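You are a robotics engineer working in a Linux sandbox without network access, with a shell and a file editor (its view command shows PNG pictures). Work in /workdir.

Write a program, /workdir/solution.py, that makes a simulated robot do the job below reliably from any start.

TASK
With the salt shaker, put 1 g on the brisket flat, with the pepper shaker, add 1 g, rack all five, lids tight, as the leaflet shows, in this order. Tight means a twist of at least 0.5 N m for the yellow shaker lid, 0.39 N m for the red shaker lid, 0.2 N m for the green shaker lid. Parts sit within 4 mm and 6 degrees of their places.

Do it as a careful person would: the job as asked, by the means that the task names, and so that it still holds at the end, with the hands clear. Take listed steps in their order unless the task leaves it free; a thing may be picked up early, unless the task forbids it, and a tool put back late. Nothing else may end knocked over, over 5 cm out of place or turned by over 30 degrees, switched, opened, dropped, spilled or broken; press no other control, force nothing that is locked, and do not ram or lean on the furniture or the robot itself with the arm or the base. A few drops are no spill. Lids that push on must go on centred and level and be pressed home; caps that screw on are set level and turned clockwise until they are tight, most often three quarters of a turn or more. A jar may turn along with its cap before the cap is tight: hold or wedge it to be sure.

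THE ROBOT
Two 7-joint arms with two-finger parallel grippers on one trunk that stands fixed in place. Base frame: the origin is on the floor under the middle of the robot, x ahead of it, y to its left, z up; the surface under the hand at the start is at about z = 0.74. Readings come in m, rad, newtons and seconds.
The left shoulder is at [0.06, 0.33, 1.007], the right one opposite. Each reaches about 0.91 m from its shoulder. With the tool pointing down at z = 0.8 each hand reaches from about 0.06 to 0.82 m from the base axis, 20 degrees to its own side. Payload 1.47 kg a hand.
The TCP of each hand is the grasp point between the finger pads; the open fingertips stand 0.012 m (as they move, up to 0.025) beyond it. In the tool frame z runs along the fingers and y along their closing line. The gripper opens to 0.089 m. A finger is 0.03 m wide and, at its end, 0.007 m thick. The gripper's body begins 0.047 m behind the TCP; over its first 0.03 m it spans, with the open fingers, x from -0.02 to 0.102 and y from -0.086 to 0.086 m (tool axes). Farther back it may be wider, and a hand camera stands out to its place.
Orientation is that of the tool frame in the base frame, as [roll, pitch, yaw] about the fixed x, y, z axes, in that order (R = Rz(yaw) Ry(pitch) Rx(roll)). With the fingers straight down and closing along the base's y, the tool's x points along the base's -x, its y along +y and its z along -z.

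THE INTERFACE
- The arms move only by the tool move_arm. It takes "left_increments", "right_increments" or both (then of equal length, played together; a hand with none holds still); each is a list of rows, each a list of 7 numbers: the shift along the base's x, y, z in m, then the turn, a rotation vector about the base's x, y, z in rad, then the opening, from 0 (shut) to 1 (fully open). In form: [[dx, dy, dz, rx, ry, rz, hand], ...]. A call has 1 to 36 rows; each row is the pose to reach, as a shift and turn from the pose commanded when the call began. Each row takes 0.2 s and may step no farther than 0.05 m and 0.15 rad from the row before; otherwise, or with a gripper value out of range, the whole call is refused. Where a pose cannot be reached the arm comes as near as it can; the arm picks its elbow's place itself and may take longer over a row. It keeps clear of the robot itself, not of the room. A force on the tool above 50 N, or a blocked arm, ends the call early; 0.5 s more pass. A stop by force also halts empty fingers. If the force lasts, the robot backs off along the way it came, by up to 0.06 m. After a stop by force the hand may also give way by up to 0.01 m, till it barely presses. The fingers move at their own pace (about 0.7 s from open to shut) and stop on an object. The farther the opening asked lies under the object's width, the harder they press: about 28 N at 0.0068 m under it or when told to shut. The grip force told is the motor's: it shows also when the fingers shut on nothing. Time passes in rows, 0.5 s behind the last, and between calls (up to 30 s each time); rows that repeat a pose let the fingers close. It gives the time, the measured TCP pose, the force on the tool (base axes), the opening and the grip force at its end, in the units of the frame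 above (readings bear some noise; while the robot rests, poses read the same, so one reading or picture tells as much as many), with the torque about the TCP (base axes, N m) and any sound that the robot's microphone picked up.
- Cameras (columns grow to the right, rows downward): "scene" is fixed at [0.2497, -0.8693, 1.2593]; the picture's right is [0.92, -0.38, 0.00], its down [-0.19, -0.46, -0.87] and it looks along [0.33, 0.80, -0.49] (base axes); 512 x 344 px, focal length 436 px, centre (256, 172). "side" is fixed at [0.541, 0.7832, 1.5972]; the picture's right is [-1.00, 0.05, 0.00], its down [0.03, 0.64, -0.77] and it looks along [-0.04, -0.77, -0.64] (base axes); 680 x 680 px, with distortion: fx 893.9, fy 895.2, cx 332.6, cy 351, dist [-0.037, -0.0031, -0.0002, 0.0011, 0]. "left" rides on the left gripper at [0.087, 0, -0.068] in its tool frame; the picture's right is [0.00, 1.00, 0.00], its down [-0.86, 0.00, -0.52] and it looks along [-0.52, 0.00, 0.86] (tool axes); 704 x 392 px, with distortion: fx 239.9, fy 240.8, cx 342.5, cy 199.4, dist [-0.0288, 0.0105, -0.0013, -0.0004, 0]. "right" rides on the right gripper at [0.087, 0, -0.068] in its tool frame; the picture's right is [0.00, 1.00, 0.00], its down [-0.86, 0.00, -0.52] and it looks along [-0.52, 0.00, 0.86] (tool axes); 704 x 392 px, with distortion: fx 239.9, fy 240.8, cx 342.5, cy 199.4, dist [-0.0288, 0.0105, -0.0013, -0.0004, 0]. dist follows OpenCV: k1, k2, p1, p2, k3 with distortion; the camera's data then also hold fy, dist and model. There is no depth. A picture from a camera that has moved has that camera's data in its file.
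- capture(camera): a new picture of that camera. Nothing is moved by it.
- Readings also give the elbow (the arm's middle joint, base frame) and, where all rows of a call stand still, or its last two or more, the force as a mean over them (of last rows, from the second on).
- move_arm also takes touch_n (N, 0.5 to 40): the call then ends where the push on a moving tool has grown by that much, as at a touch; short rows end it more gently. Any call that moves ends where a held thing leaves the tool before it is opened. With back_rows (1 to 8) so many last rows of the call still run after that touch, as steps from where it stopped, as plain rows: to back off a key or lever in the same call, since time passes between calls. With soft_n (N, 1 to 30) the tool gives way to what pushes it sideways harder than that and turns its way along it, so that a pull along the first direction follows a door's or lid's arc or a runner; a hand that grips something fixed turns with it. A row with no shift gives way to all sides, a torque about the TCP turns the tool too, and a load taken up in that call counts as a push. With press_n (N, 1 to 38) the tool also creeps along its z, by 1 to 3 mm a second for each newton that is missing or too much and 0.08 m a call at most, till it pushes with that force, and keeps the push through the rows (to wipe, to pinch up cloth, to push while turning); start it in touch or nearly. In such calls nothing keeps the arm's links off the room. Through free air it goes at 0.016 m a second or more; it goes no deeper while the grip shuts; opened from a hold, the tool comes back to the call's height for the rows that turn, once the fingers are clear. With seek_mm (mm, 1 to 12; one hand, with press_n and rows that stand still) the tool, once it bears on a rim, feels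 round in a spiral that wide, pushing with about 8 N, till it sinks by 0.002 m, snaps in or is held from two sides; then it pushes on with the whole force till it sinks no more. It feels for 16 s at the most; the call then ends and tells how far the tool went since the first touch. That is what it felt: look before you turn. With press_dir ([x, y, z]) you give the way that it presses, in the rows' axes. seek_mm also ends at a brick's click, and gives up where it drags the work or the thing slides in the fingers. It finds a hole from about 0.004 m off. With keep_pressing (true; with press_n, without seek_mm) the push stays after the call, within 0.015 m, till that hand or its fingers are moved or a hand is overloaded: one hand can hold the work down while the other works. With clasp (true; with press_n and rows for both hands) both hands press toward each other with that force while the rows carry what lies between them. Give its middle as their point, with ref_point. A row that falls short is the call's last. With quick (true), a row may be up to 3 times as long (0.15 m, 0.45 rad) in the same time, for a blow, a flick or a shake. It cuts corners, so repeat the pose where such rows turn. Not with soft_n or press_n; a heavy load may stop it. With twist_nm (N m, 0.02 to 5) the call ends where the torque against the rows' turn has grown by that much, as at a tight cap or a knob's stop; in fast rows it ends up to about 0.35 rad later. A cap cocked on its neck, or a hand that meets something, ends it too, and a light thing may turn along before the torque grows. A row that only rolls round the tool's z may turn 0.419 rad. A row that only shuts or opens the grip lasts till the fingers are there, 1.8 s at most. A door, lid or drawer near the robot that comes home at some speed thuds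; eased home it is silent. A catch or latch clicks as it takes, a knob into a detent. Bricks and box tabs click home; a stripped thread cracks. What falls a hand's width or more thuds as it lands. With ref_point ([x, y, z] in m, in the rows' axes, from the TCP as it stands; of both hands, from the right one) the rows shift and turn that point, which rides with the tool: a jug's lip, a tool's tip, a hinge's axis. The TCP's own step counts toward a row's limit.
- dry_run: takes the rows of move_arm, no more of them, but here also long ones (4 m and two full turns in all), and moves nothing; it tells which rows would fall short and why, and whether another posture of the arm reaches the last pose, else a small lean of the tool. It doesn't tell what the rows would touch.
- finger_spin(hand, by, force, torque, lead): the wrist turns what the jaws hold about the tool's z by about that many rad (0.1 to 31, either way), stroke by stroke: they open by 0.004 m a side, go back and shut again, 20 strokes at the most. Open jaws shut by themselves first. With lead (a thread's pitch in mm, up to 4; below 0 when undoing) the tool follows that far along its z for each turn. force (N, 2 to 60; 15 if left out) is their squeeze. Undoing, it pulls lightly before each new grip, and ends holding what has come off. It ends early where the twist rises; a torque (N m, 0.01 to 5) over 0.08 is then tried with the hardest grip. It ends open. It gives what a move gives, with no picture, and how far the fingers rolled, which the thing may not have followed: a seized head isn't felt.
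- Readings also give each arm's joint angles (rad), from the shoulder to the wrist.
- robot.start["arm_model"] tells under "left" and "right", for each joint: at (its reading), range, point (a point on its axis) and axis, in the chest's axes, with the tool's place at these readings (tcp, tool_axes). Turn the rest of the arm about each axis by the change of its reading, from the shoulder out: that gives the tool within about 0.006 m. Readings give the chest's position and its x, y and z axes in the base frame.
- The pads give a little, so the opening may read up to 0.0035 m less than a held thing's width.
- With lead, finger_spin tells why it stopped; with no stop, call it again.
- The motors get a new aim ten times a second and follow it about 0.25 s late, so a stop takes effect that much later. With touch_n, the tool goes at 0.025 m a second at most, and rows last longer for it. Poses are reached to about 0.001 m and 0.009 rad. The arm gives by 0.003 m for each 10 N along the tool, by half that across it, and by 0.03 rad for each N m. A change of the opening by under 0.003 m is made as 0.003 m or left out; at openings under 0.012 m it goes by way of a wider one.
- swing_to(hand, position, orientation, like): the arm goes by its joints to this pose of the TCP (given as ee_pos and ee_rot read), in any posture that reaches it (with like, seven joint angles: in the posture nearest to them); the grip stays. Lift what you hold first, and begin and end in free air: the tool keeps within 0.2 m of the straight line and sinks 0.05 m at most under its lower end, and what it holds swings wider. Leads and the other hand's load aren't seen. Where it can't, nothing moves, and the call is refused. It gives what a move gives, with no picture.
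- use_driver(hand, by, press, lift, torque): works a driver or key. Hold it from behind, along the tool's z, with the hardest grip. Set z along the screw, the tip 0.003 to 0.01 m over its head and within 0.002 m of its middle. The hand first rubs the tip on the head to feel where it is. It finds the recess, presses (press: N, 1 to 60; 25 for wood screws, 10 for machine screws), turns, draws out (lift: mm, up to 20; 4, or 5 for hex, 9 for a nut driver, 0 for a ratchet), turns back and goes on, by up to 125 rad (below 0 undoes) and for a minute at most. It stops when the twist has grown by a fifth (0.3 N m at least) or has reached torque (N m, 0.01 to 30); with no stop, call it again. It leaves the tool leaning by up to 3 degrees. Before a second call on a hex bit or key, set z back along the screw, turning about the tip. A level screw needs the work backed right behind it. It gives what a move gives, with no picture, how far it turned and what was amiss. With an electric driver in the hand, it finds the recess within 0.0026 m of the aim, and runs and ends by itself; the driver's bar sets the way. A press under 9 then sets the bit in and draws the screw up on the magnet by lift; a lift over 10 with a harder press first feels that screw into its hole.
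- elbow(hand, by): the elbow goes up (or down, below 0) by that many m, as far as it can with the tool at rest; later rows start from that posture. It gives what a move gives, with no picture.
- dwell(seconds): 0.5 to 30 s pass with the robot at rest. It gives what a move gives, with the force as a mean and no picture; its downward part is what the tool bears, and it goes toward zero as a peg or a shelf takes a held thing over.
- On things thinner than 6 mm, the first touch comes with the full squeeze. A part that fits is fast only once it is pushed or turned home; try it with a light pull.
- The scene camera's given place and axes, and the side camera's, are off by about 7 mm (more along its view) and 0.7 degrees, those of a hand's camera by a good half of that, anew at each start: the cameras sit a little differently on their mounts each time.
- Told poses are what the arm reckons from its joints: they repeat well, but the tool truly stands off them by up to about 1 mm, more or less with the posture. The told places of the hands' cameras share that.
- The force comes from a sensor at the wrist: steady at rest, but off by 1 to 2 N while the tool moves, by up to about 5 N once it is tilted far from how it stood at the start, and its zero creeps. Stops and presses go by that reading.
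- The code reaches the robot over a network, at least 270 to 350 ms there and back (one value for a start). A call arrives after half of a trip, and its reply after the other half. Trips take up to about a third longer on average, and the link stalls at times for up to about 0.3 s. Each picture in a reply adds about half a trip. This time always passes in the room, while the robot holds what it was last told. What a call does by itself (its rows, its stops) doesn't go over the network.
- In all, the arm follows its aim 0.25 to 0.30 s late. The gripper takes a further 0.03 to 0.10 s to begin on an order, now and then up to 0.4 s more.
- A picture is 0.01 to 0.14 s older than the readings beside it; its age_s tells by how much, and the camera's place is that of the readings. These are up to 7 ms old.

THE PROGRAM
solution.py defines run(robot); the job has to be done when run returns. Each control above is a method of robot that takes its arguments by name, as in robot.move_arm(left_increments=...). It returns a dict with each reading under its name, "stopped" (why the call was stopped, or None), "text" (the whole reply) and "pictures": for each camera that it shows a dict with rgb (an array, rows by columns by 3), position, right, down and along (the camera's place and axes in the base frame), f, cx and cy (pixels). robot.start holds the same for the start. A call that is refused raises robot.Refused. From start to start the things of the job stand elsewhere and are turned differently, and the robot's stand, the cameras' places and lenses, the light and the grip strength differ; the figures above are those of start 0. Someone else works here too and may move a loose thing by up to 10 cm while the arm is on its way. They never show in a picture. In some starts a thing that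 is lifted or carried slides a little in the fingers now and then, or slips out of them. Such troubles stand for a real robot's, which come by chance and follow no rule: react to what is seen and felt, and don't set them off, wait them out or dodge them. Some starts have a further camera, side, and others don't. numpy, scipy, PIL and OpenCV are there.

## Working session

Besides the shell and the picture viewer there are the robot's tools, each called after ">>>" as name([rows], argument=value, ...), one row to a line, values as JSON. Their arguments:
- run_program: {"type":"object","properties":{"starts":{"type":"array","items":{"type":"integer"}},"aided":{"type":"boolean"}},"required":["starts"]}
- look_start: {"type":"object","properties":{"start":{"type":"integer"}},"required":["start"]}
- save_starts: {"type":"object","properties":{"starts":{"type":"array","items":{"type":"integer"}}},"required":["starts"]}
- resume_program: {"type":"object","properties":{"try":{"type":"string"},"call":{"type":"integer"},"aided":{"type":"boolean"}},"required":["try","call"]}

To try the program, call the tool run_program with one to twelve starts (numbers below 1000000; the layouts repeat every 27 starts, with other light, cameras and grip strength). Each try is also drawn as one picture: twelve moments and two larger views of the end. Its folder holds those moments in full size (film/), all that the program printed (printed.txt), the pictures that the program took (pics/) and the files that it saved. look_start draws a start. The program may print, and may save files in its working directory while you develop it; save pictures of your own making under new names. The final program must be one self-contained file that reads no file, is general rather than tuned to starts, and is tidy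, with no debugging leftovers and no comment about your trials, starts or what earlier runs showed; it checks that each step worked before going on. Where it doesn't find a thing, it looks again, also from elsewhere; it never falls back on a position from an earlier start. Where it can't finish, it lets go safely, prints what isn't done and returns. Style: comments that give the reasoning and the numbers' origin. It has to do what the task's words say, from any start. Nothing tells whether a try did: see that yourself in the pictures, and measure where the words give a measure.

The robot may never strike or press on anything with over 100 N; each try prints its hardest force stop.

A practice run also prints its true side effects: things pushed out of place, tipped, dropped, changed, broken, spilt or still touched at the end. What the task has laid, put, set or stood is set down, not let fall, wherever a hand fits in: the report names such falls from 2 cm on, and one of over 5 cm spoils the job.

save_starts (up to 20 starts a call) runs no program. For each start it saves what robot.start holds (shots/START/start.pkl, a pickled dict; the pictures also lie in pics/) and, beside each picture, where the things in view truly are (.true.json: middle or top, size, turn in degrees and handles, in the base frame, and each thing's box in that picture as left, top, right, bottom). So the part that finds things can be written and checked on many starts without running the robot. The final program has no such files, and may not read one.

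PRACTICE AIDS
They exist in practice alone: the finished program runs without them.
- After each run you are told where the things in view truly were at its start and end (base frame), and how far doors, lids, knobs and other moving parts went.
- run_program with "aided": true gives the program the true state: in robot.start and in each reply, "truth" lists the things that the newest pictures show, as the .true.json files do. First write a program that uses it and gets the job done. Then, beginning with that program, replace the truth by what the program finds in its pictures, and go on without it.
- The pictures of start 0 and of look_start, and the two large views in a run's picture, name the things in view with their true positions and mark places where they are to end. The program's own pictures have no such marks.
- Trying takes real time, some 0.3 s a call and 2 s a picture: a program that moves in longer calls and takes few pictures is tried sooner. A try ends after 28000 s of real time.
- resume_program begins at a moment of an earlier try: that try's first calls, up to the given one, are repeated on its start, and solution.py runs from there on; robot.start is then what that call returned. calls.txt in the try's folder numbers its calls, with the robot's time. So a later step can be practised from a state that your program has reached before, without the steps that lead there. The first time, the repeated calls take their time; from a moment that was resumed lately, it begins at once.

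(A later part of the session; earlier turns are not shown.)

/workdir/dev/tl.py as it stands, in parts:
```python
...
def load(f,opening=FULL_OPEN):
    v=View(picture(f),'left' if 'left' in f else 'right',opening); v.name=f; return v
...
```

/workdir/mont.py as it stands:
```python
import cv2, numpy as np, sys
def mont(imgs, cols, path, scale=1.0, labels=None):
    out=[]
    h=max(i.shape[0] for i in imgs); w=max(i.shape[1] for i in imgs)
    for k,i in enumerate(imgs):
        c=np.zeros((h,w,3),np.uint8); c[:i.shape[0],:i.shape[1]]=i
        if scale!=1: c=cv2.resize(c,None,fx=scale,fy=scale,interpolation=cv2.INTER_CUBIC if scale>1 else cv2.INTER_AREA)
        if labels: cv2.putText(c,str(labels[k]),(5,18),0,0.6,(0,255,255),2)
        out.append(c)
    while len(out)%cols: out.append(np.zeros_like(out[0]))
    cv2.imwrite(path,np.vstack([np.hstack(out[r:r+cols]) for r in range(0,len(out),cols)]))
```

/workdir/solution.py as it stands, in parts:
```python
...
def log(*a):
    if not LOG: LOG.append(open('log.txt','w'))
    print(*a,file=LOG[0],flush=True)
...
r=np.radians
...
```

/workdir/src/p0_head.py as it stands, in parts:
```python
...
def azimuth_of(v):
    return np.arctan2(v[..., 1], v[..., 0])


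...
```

```bash
cd /workdir; python3 - <<'EOF'
exec(open('/workdir/dev/tl.py').read())
ims=[cv2.imread(f'shots/{s}/pics/000_scene.png') if os.path.exists(f'shots/{s}/pics/000_scene.png') else None for s in range(27)]
mont([i for i in ims[:20]],5,'v/a.png',scale=0.6,labels=list(range(20)))
for f in sorted(glob.glob('runs/010_start0/pics/*t.png')):
    v=load(f); R=v.tool_axes; print(f[-13:-4],v.tcp.round(2),'az',np.degrees(azimuth_of(R[:,0])).round(),'lean',np.degrees(np.arcsin(R[2,0])).round())
st=pickle.load(open('shots/0/start.pkl','rb'))
print(st.keys()); 
for h in HANDS: print(h,{k:np.round(v,3).tolist() for k,v in st['arm_model'][h].items() if k in('at','range')})
for s in range(27):
    st=pickle.load(open(f'shots/{s}/start.pkl','rb')); print(s,st['left_ee_pos'],st['right_ee_pos'],np.round(st['pictures']['scene']['position'],2),list(st['pictures']['scene'].keys()) if s<3 else '')
EOF
```

```text
/000_left [0.52 0.58 0.99] az 180.0 lean -0.0
000_right [ 0.47 -0.29  1.01] az 180.0 lean -0.0
/004_left [0.5  0.33 1.02] az -0.0 lean 31.0
/006_left [0.66 0.25 1.  ] az -10.0 lean 31.0
/008_left [0.55 0.05 1.  ] az -30.0 lean 31.0
/011_left [0.62 0.12 0.98] az -110.0 lean 0.0
/014_left [0.62 0.15 0.98] az 70.0 lean 0.0
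018_right [ 0.56 -0.38  1.02] az -0.0 lean 31.0
020_right [ 0.64 -0.12  1.  ] az 20.0 lean 31.0
022_right [ 0.48 -0.05  1.  ] az 35.0 lean 31.0
025_right [ 0.58 -0.15  0.98] az -70.0 lean 0.0
028_right [ 0.58 -0.15  0.98] az 110.0 lean 0.0
dict_keys(['stopped', 'text', 'time', 'left_ee_pos', 'left_ee_rot', 'left_ft_force', 'left_moment', 'left_gripper_width', 'left_grip_force', 'left_joint angles', 'left_elbow', 'right_ee_pos', 'right_ee_rot', 'right_ft_force', 'right_moment', 'right_gripper_width', 'right_grip_force', 'right_joint angles', 'right_elbow', 'chest position', 'chest axes', 'pictures', 'arm_model'])
left {'at': [0.09, 0.174, -0.631, 1.813, 0.11, 1.189, 2.567], 'range': [[-3.054, 3.054], [-2.025, 2.059], [-3.054, 3.054], [-0.052, 3.159], [-3.054, 3.054], [-1.658, 3.107], [-3.054, 3.054]]}
right {'at': [1.234, -0.467, -0.973, 2.141, -0.393, 1.296, -2.715], 'range': [[-3.054, 3.054], [-2.025, 2.059], [-3.054, 3.054], [-0.052, 3.159], [-3.054, 3.054], [-1.658, 3.107], [-3.054, 3.054]]}
0 [0.5141, 0.5752, 0.9856] [0.4657, -0.294, 1.0124] [ 0.25 -0.87  1.26] ['position', 'right', 'down', 'along', 'f', 'cx', 'cy', 'age_s', 'rgb']
1 [0.4321, 0.1658, 1.0738] [0.3973, -0.2376, 1.0392] [ 0.47 -0.88  1.09] ['position', 'right', 'down', 'along', 'f', 'cx', 'cy', 'age_s', 'rgb']
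2 [0.4413, 0.1402, 1.0288] [0.4338, -0.2561, 1.0412] [ 0.  -1.2  1.1] ['position', 'right', 'down', 'along', 'f', 'cx', 'cy', 'age_s', 'rgb']
3 [0.4711, 0.2518, 1.0035] [0.4381, -0.1499, 1.0266] [0.3  0.85 1.08] 
4 [0.3838, 0.566, 1.0718] [0.4174, -0.1998, 1.0556] [ 0.15 -0.76  1.18] 
5 [0.4481, 0.1152, 0.9823] [0.3653, -0.1428, 1.0837] [ 0.49 -0.88  1.1 ] 
6 [0.4289, 0.174, 1.032] [0.4323, -0.1656, 1.0171] [ 0.11 -0.85  1.13] 
7 [0.4919, 0.0845, 1.0502] [0.3782, -0.267, 1.0881] [0.22 0.63 1.18] 
8 [0.4432, 0.1339, 1.0532] [0.4712, -0.2606, 1.0188] [ 0.41 -0.85  1.25] 
9 [0.4079, 0.2191, 1.0249] [0.4273, -0.1774, 1.0286] [0.29 0.74 1.23] 
10 [0.4398, 0.1437, 0.9967] [0.5188, -0.3321, 0.9915] [0.16 0.69 1.11] 
11 [0.5159, 0.1669, 0.9817] [0.4476, -0.2977, 1.0405] [0.37 0.69 1.17] 
12 [0.4325, 0.2497, 1.0278] [0.4233, -0.187, 1.0163] [ 0.24 -0.75  1.27] 
13 [0.4117, 0.5215, 1.0886] [0.3944, -0.3598, 1.0469] [ 0.35 -0.98  1.19] 
14 [0.4892, 0.2143, 0.9863] [0.4151, -0.2054, 1.0399] [ 0.21 -0.81  1.23] 
15 [0.4427, 0.6768, 1.0292] [0.4033, -0.2274, 1.0606] [0.07 0.91 1.31] 
16 [0.5031, 0.5947, 0.9991] [0.3993, -0.2339, 1.0496] [ 0.14 -1.15  1.18] 
17 [0.4471, 0.1207, 1.0034] [0.5397, -0.2575, 1.0042] [0.27 0.74 1.15] 
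18 [0.4517, 0.2812, 0.9899] [0.425, -0.1834, 1.0059] [ 0.21 -0.77  1.09] 
19 [0.4453, 0.1267, 1.0515] [0.43, -0.1733, 1.011] [-0.11 -1.08  1.35] 
20 [0.4884, 0.6178, 0.9977] [0.4125, -0.2839, 1.0536] [-0.05  0.85  1.26] 
21 [0.4323, 0.1652, 1.0316] [0.4104, -0.2143, 1.0873] [0.15 0.65 1.18] 
22 [0.4628, 0.2295, 1.0667] [0.433, -0.2497, 1.0749] [0.06 0.56 1.16] 
23 [0.4866, 0.1036, 0.994] [0.437, -0.2665, 1.0273] [ 0.12 -0.91  1.07] 
24 [0.4099, 0.5247, 1.0609] [0.3795, -0.2656, 1.0886] [-0.01  0.79  1.25] 
25 [0.3884, 0.0496, 1.0797] [0.4668, -0.4017, 1.0858] [ 0.15 -1.22  1.24] 
26 [0.4154, 0.2058, 1.0679] [0.572, -0.2856, 0.9845] [0.05 0.65 1.22] 
```

View /workdir/v/a.png

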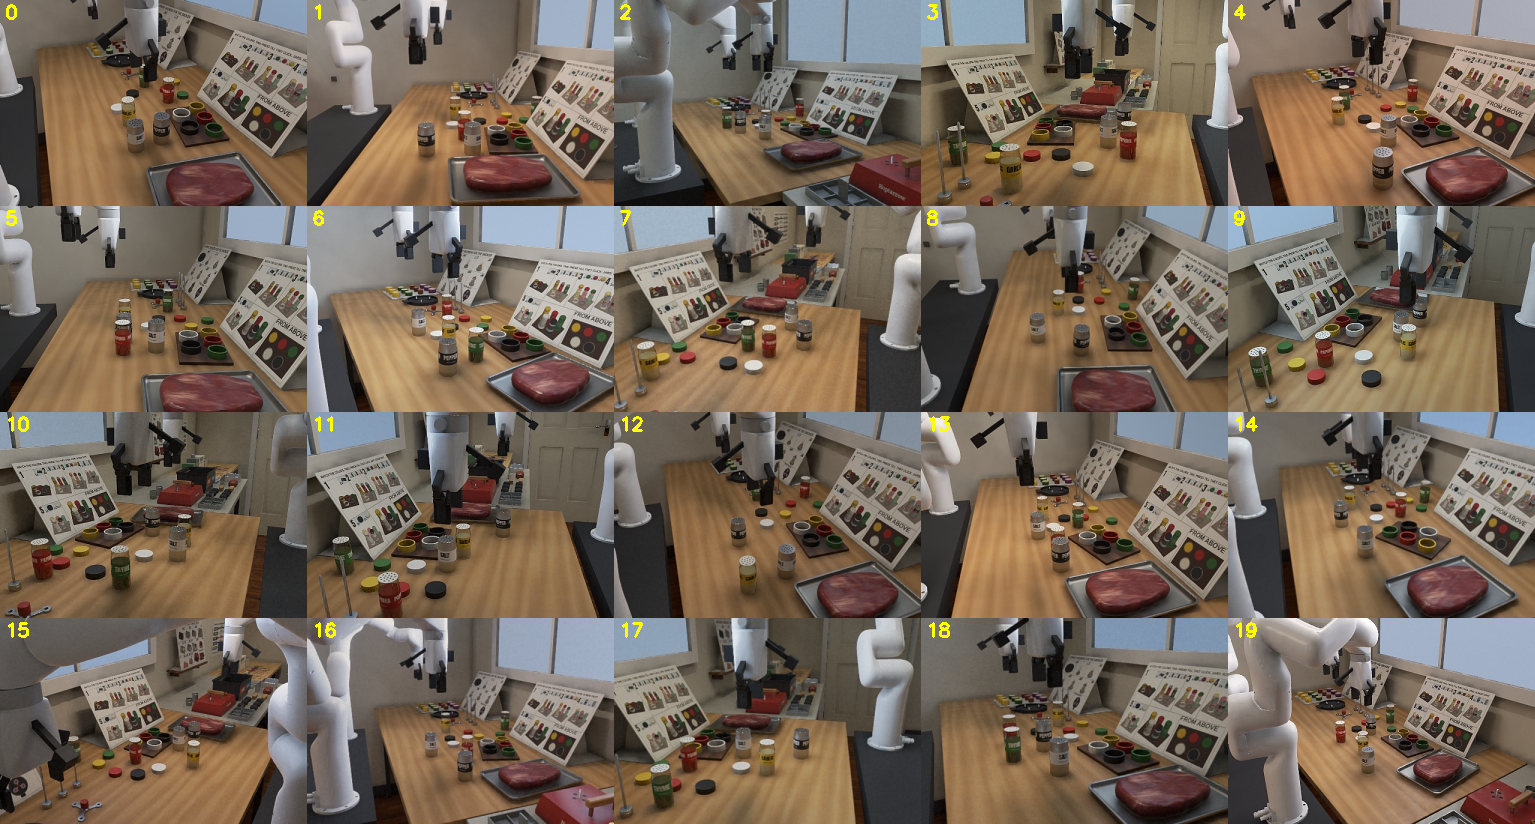

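```bash
cd /workdir; python3 - <<'EOF'
exec(open('/workdir/dev/tl.py').read())
for s in (0,1,2,3,7,12,20,41,68):
    st=pickle.load(open(f'shots/{s}/start.pkl','rb'))
    for h in HANDS:
        p=st['pictures'][h]; R=Rotation.from_euler('xyz',st[h+'_ee_rot']).as_matrix(); t=np.array(st[h+'_ee_pos'])
        print(s,h[0],((np.array(p['position'])-t)@R).round(4),(np.array(p['along'])@R).round(3),round(p['f']),p['rgb'].shape[:2],p['cx'],p['cy'],end=' | ')
    print()
EOF
grep -l dry_run runs/*/calls.txt; grep -h -o "heard[^']*" runs/*/log.txt runs/*/printed.txt | sort | uniq -c; grep -h -o "stopped[^\]]\{0,120\}" runs/*/printed.txt | cut -c1-100 | sort | uniq -c | sort -rn | head; grep -h -i "touch\|reach" runs/015_start68/log.txt | head -5 | cut -c1-420; ls runs/015_start68
```

```text
0 l [ 0.0861  0.     -0.0675] [-0.518 -0.     0.856] 240 (392, 704) 342.5 199.4 | 0 r [ 0.0862  0.0007 -0.0678] [-0.517 -0.     0.856] 240 (392, 704) 342.5 199.4 | 
1 l [ 0.0862 -0.     -0.0672] [-0.516  0.001  0.856] 240 (392, 704) 342.5 199.4 | 1 r [ 0.0857  0.     -0.068 ] [-0.516  0.001  0.856] 240 (392, 704) 342.5 199.4 | 
2 l [ 0.0871 -0.0002 -0.0671] [-0.517  0.     0.856] 240 (392, 704) 342.5 199.4 | 2 r [ 0.0868 -0.0011 -0.0677] [-0.517  0.001  0.856] 240 (392, 704) 342.5 199.4 | 
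3 l [ 0.0869 -0.0001 -0.0675] [-0.516  0.002  0.856] 240 (392, 704) 342.5 199.4 | 3 r [ 0.0868 -0.001  -0.0676] [-0.517  0.002  0.856] 240 (392, 704) 342.5 199.4 | 
7 l [ 0.0864  0.0004 -0.0671] [-0.519  0.001  0.855] 240 (392, 704) 342.5 199.4 | 7 r [ 0.0864  0.0007 -0.0681] [-0.518 -0.002  0.856] 240 (392, 704) 342.5 199.4 | 
12 l [ 0.0863  0.0001 -0.0671] [-0.517 -0.001  0.856] 240 (392, 704) 342.5 199.4 | 12 r [ 0.0868  0.0011 -0.0681] [-0.517 -0.002  0.856] 240 (392, 704) 342.5 199.4 | 
20 l [ 0.0869 -0.     -0.067 ] [-0.517 -0.     0.856] 240 (392, 704) 342.5 199.4 | 20 r [ 0.0869 -0.0004 -0.0681] [-0.517 -0.001  0.856] 240 (392, 704) 342.5 199.4 | 
41 l [ 0.0867 -0.0006 -0.0671] [-0.516  0.001  0.856] 240 (392, 704) 342.5 199.4 | 41 r [ 0.0859 -0.0009 -0.0682] [-0.516  0.     0.857] 240 (392, 704) 342.5 199.4 | 
68 l [ 0.0868 -0.0001 -0.0673] [-0.516 -0.002  0.857] 240 (392, 704) 342.5 199.4 | 68 r [ 0.0869 -0.0005 -0.0676] [-0.516  0.     0.857] 240 (392, 704) 342.5 199.4 | 
runs/004_start0/calls.txt
      2 heard: snap
      1 heard: thud
 l t 103.0 p [0.6602, -0.1336, 0.8562] F [2.41, 2.13, 6.66] M [-0.07, 0.13, -0.02] w 0.0477 26.5   ['the left tool went since the first touch: [0.0009, 0.0024, -0.0022]']
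calls.txt
film
film.png
log.txt
pics
printed.txt
solution.py
```

```bash
cd /workdir; cat runs/015_start68/pics/019_left.json; echo; python3 - <<'EOF'
exec(open('/workdir/dev/tl.py').read())
import re
for run in ('015_start68','015_start95'):
    L=[l for l in open(f'runs/{run}/log.txt') if ' t ' in l and ' p [' in l]
    rec=[(float(re.search(r' t ([\d.]+)',l)[1]),np.array(eval(re.search(r' p (\[.*?\])',l)[1]))) for l in L]
    caps=[float(l.split()[1]) for l in open(f'runs/{run}/calls.txt') if 'capture' in l]
    fs=[f for f in sorted(glob.glob(f'runs/{run}/pics/*t.png')) if '000_' not in f]
    for f,t in zip(fs,caps):
        v=load(f); p=[r for r in rec if r[0]<t][-1][1]
        print(f[-13:-4],p,'cam-derived minus told mm',((v.tcp-p)*1e3).round(1),'in tool',((v.tcp-p)@v.tool_axes*1e3).round(1))
EOF
grep -n -i -B1 -A3 "dry" runs/004_start0/solution.py | head -30; grep -i -A6 "row" runs/004_start0/printed.txt | cut -c1-500 | head -30
```

```text
{"position": [0.6484, 0.1251, 0.9872], "right": [-0.497, -0.8677, -0.0005], "down": [-0.742, 0.4247, 0.5187], "along": [-0.45, 0.2582, -0.8549], "f": 239.9, "cx": 342.5, "cy": 199.4, "fy": 240.8, "dist": [-0.0288, 0.0105, -0.0013, -0.0004, 0], "model": "radial", "age_s": 0.103}
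/004_left [0.3971 0.0799 0.9499] cam-derived minus told mm [-0.9  0.2 -0.7] in tool [-0.9  0.2  0.7]
/011_left [ 0.6142 -0.0642  0.8743] cam-derived minus told mm [-0.7  0.  -0.2] in tool [-0.5  0.4  0.2]
/016_left [ 0.6145 -0.0644  0.9598] cam-derived minus told mm [-0.9  0.  -0.2] in tool [-0.7  0.5  0.2]
/019_left [0.5735 0.1682 0.9203] cam-derived minus told mm [-0.6  0.2 -1. ] in tool [-0.7  0.1  1. ]
/026_left [0.5726 0.1688 0.929 ] cam-derived minus told mm [-0.   0.   0.3] in tool [-0.   0.  -0.3]
/030_left [ 0.6131 -0.065   0.8875] cam-derived minus told mm [-0.7  0.2 -0.6] in tool [-0.7  0.3  0.6]
/046_left [ 0.6164 -0.0665  0.9598] cam-derived minus told mm [-0.9  0.2 -0.3] in tool [-0.8  0.4  0.3]
/048_left [ 0.4206 -0.143   0.9503] cam-derived minus told mm [-0.4  0.1 -0.9] in tool [-0.6  0.3  0.8]
/056_left [ 0.6565 -0.135   0.8739] cam-derived minus told mm [-0.8  0.1 -0.2] in tool [-0.7  0.5 -0. ]
/064_left [ 0.6611 -0.1333  0.9758] cam-derived minus told mm [-0.8 -0.1 -0.4] in tool [-0.7  0.6  0.3]
/067_left [0.5359 0.065  0.9198] cam-derived minus told mm [-1.  -0.2 -0.5] in tool [-0.6  0.9  0.3]
/074_left [0.536  0.0656 0.9294] cam-derived minus told mm [-0.3 -0.1 -0.7] in tool [-0.3  0.3  0.6]
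/078_left [ 0.656  -0.1328  0.8921] cam-derived minus told mm [-0.7  0.5 -0.8] in tool [-1.1  0.1  0.5]
/092_left [ 0.6594 -0.1354  0.961 ] cam-derived minus told mm [-0.6  0.5 -1.3] in tool [-1.2  0.1  1. ]
/004_left [0.6443 0.0685 0.9495] cam-derived minus told mm [-0.1  1.1 -0.4] in tool [-0.7 -1.   0.2]
/012_left [ 0.5749 -0.137   0.8753] cam-derived minus told mm [ 0.2  0.8 -1.4] in tool [-0.8 -0.8  1.2]
/017_left [ 0.5749 -0.1363  0.9602] cam-derived minus told mm [ 0.1  0.7 -1.1] in tool [-0.7 -0.6  0.9]
/019_left [0.6482 0.1747 0.92  ] cam-derived minus told mm [-0.1  0.6 -0.9] in tool [-0.7 -0.5  0.7]
/027_left [0.6476 0.1748 0.9296] cam-derived minus told mm [ 0.5  0.5 -0.8] in tool [-0.  -0.6  0.9]
/031_left [ 0.5731 -0.1373  0.8917] cam-derived minus told mm [ 0.3  1.  -0.8] in tool [-0.7 -0.9  0.6]
/067_left [ 0.5913 -0.132   0.883 ] cam-derived minus told mm [-18.   -6.4  79.3] in tool [ 38.   15.5 -70.5]
24-    r=robot.capture(camera='side')
25:    print(robot.dry_run(right_increments=[[0.2,0.3,-0.1,0,0,0,1]])['text'])
26-    print(robot.dwell(seconds=2)['text'])
right hand would fall short: row 1 (row 1: the arm is stretched; short by 0.361 m and 0.0 rad; no clear posture reaches the last pose from here)
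time: 14.0
left_ee_pos: [0.5143, 0.5751, 0.9855]
left_ee_rot: [3.142, 0.0, 3.142]
left_ft_force: [0.1, -0.2, 0.0]
left_mean force: [0.01, -0.05, 0.07]
left_moment: [0.04, 0.01, 0.0]
```

```bash
cd /workdir; for r in 017 018 019; do echo == $r; grep -E "^===|^(press|tilt|ease|upright|up|open|[0-9]+) side" runs/${r}_start14/log.txt | cut -c1-150 | awk '/===/{print; n=0; next} {n++; if (n<=3 || n%3==0 || /ease|open/) print}' ; done | head -90
```

```text
== 017
=== az 70.0 press 0.013 closing az 13.0 M0 [-0.07, -0.02, -0.02]
ease side 7.7 cross -2.9 P 16.8 tq -0.38 Mt -0.30 Mc -0.17 roll 73.5 jar [0.578, -0.128, 0.805] -4.0 13 rel 72.0 cad [0.606, -0.117]   
upright side -2.7 cross -3.5 P 11.7 tq -0.08 Mt -0.25 Mc -0.27 roll 70.8 jar [0.573, -0.141, 0.804] -3.0 8 rel 73.0 cad [0.606, -0.117]   
up side 1.0 cross -2.5 P -0.2 tq 0.00 Mt -0.16 Mc -0.28 roll 70.9 jar [0.569, -0.138, 0.805] -3.0 9 rel 73.0 cad [0.602, -0.114]   
open side -0.1 cross -0.4 P -0.3 tq -0.02 Mt -0.03 Mc -0.01 roll 70.9 jar [0.571, -0.132, 0.802] 0.0 1 rel 73.0 cad [0.602, -0.114]   
== 018
=== az 59.99999999999999 P 10 S 5 closing az -101.0 M0 [-0.05  0.    0.  ] [ 0.12  0.33 -0.3 ]
press side -1.2 cross -3.7 P 11.1 tq -0.03 Mt -0.02 Mc -0.25 roll 0.2 disp 0.1 -0.8 0.6 jar 22.0 0 rel 55.0 cad [0.605, -0.118] 121.0   
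tilt side 1.0 cross 1.1 P 9.7 tq -0.07 Mt 0.44 Mc 0.01 roll 0.3 disp 21.5 0.2 2.4 jar 21.0 12 rel 54.0 cad [0.605, -0.118] 121.0   
0 side 3.0 cross -0.3 P 9.9 tq -0.02 Mt 0.32 Mc -0.06 roll 0.5 disp 22.0 -0.1 2.2 jar 21.0 12 rel 54.0 cad [0.605, -0.118] 121.0   
7 side 4.7 cross 1.0 P 9.7 tq 0.08 Mt 0.25 Mc -0.03 roll 7.1 disp 23.3 0.5 2.4 jar 20.0 13 rel 60.0 cad [0.605, -0.118] 121.0   
17 side 4.0 cross 0.0 P 10.3 tq 0.16 Mt -0.01 Mc -0.12 roll 17.1 disp 23.6 0.2 2.4 jar 16.0 13 rel 65.0 cad [0.605, -0.118] 121.0   
28 side 5.1 cross -1.1 P 9.9 tq 0.51 Mt -0.21 Mc 0.02 roll 26.8 disp 24.4 0.8 2.2 jar 8.0 14 rel 67.0 cad [0.605, -0.118] 121.0   
38 side 5.1 cross 0.0 P 9.7 tq 0.69 Mt -0.08 Mc 0.10 roll 36.9 disp 24.7 2.7 2.1 jar 7.0 14 rel 76.0 cad [0.605, -0.117] 121.0   
48 side 4.4 cross -0.5 P 9.4 tq 0.70 Mt 0.11 Mc 0.09 roll 47.1 disp 25.7 3.4 2.5 jar 1.0 14 rel 80.0 cad [0.606, -0.117] 121.0   
58 side 5.1 cross -0.5 P 10.8 tq 0.68 Mt 0.29 Mc -0.03 roll 57.1 disp 26.0 4.5 2.7 jar -7.0 14 rel 80.0 cad [0.606, -0.115] 120.0   
ease side -0.4 cross -0.5 P 11.2 tq -0.13 Mt 0.27 Mc -0.05 roll 57.1 disp 25.7 3.9 2.9 jar -7.0 14 rel 80.0 cad [0.606, -0.115] 120.0   
up side -1.7 cross -0.6 P 1.0 tq -0.02 Mt 0.09 Mc -0.01 roll 56.6 disp 0.2 -0.3 0.5 jar -7.0 1 rel 80.0 cad [0.606, -0.115] 120.0   
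open side -0.5 cross -0.2 P 0.5 tq -0.02 Mt 0.00 Mc -0.02 roll 56.6 disp -1.0 -0.7 0.5 jar -8.0 0 rel 80.0 cad [0.606, -0.115] 120.0   
=== az 59.99999999999999 P 10 S 7.5 closing az -101.0 M0 [-0.04  0.03 -0.02] [0.11 0.48 0.08]
press side -1.2 cross -4.3 P 10.8 tq -0.03 Mt -0.02 Mc -0.24 roll 0.1 disp 0.2 -0.6 0.8 jar -8.0 0 rel 80.0 cad [0.606, -0.115] 120.0   
tilt side 1.5 cross -0.4 P 9.4 tq -0.07 Mt 0.59 Mc 0.03 roll 0.6 disp 21.1 1.1 2.3 jar -8.0 12 rel 80.0 cad [0.606, -0.115] 120.0   
0 side 5.5 cross 1.1 P 8.6 tq -0.00 Mt 0.45 Mc 0.12 roll 0.7 disp 21.9 1.7 2.6 jar -8.0 12 rel 80.0 cad [0.606, -0.115] 120.0   
7 side 6.3 cross 1.0 P 8.7 tq 0.22 Mt -0.03 Mc 0.17 roll 6.9 disp 23.4 2.0 2.5 jar -14.0 13 rel 80.0 cad [0.607, -0.115] 120.0   
14 side 6.8 cross -1.3 P 11.1 tq 0.09 Mt -0.38 Mc -0.06 roll 14.3 disp 25.4 1.5 2.2 jar -22.0 14 rel 80.0 cad [0.607, -0.115] 120.0   
24 side 7.4 cross -2.7 P 11.5 tq 0.56 Mt -0.01 Mc 0.07 roll 23.5 disp 25.4 3.0 2.6 jar -30.0 14 rel 81.0 cad [0.607, -0.114] 119.0   
31 side 2.7 cross -2.5 P 11.2 tq 0.45 Mt 0.10 Mc -0.08 roll 30.4 disp 33.7 4.8 2.9 jar -37.0 13 rel 81.0 cad [0.611, -0.108] 116.0   
ease side 0.4 cross 1.9 P 9.0 tq -0.36 Mt 0.15 Mc 0.19 roll 30.3 disp 33.5 5.5 3.1 jar -37.0 13 rel 81.0 cad [0.611, -0.107] 116.0   
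upright side -7.7 cross -4.6 P 12.2 tq -0.02 Mt 0.43 Mc -0.16 roll 28.9 disp 6.7 -2.2 1.5 jar -37.0 4 rel 80.0 cad [0.611, -0.108] 116.0   
open side -0.8 cross 0.1 P 0.1 tq -0.00 Mt -0.04 Mc -0.02 roll 29.5 disp -0.3 -0.5 0.6 jar -39.0 0 rel 80.0 cad [0.608, -0.111] 116.0   
== 019
```

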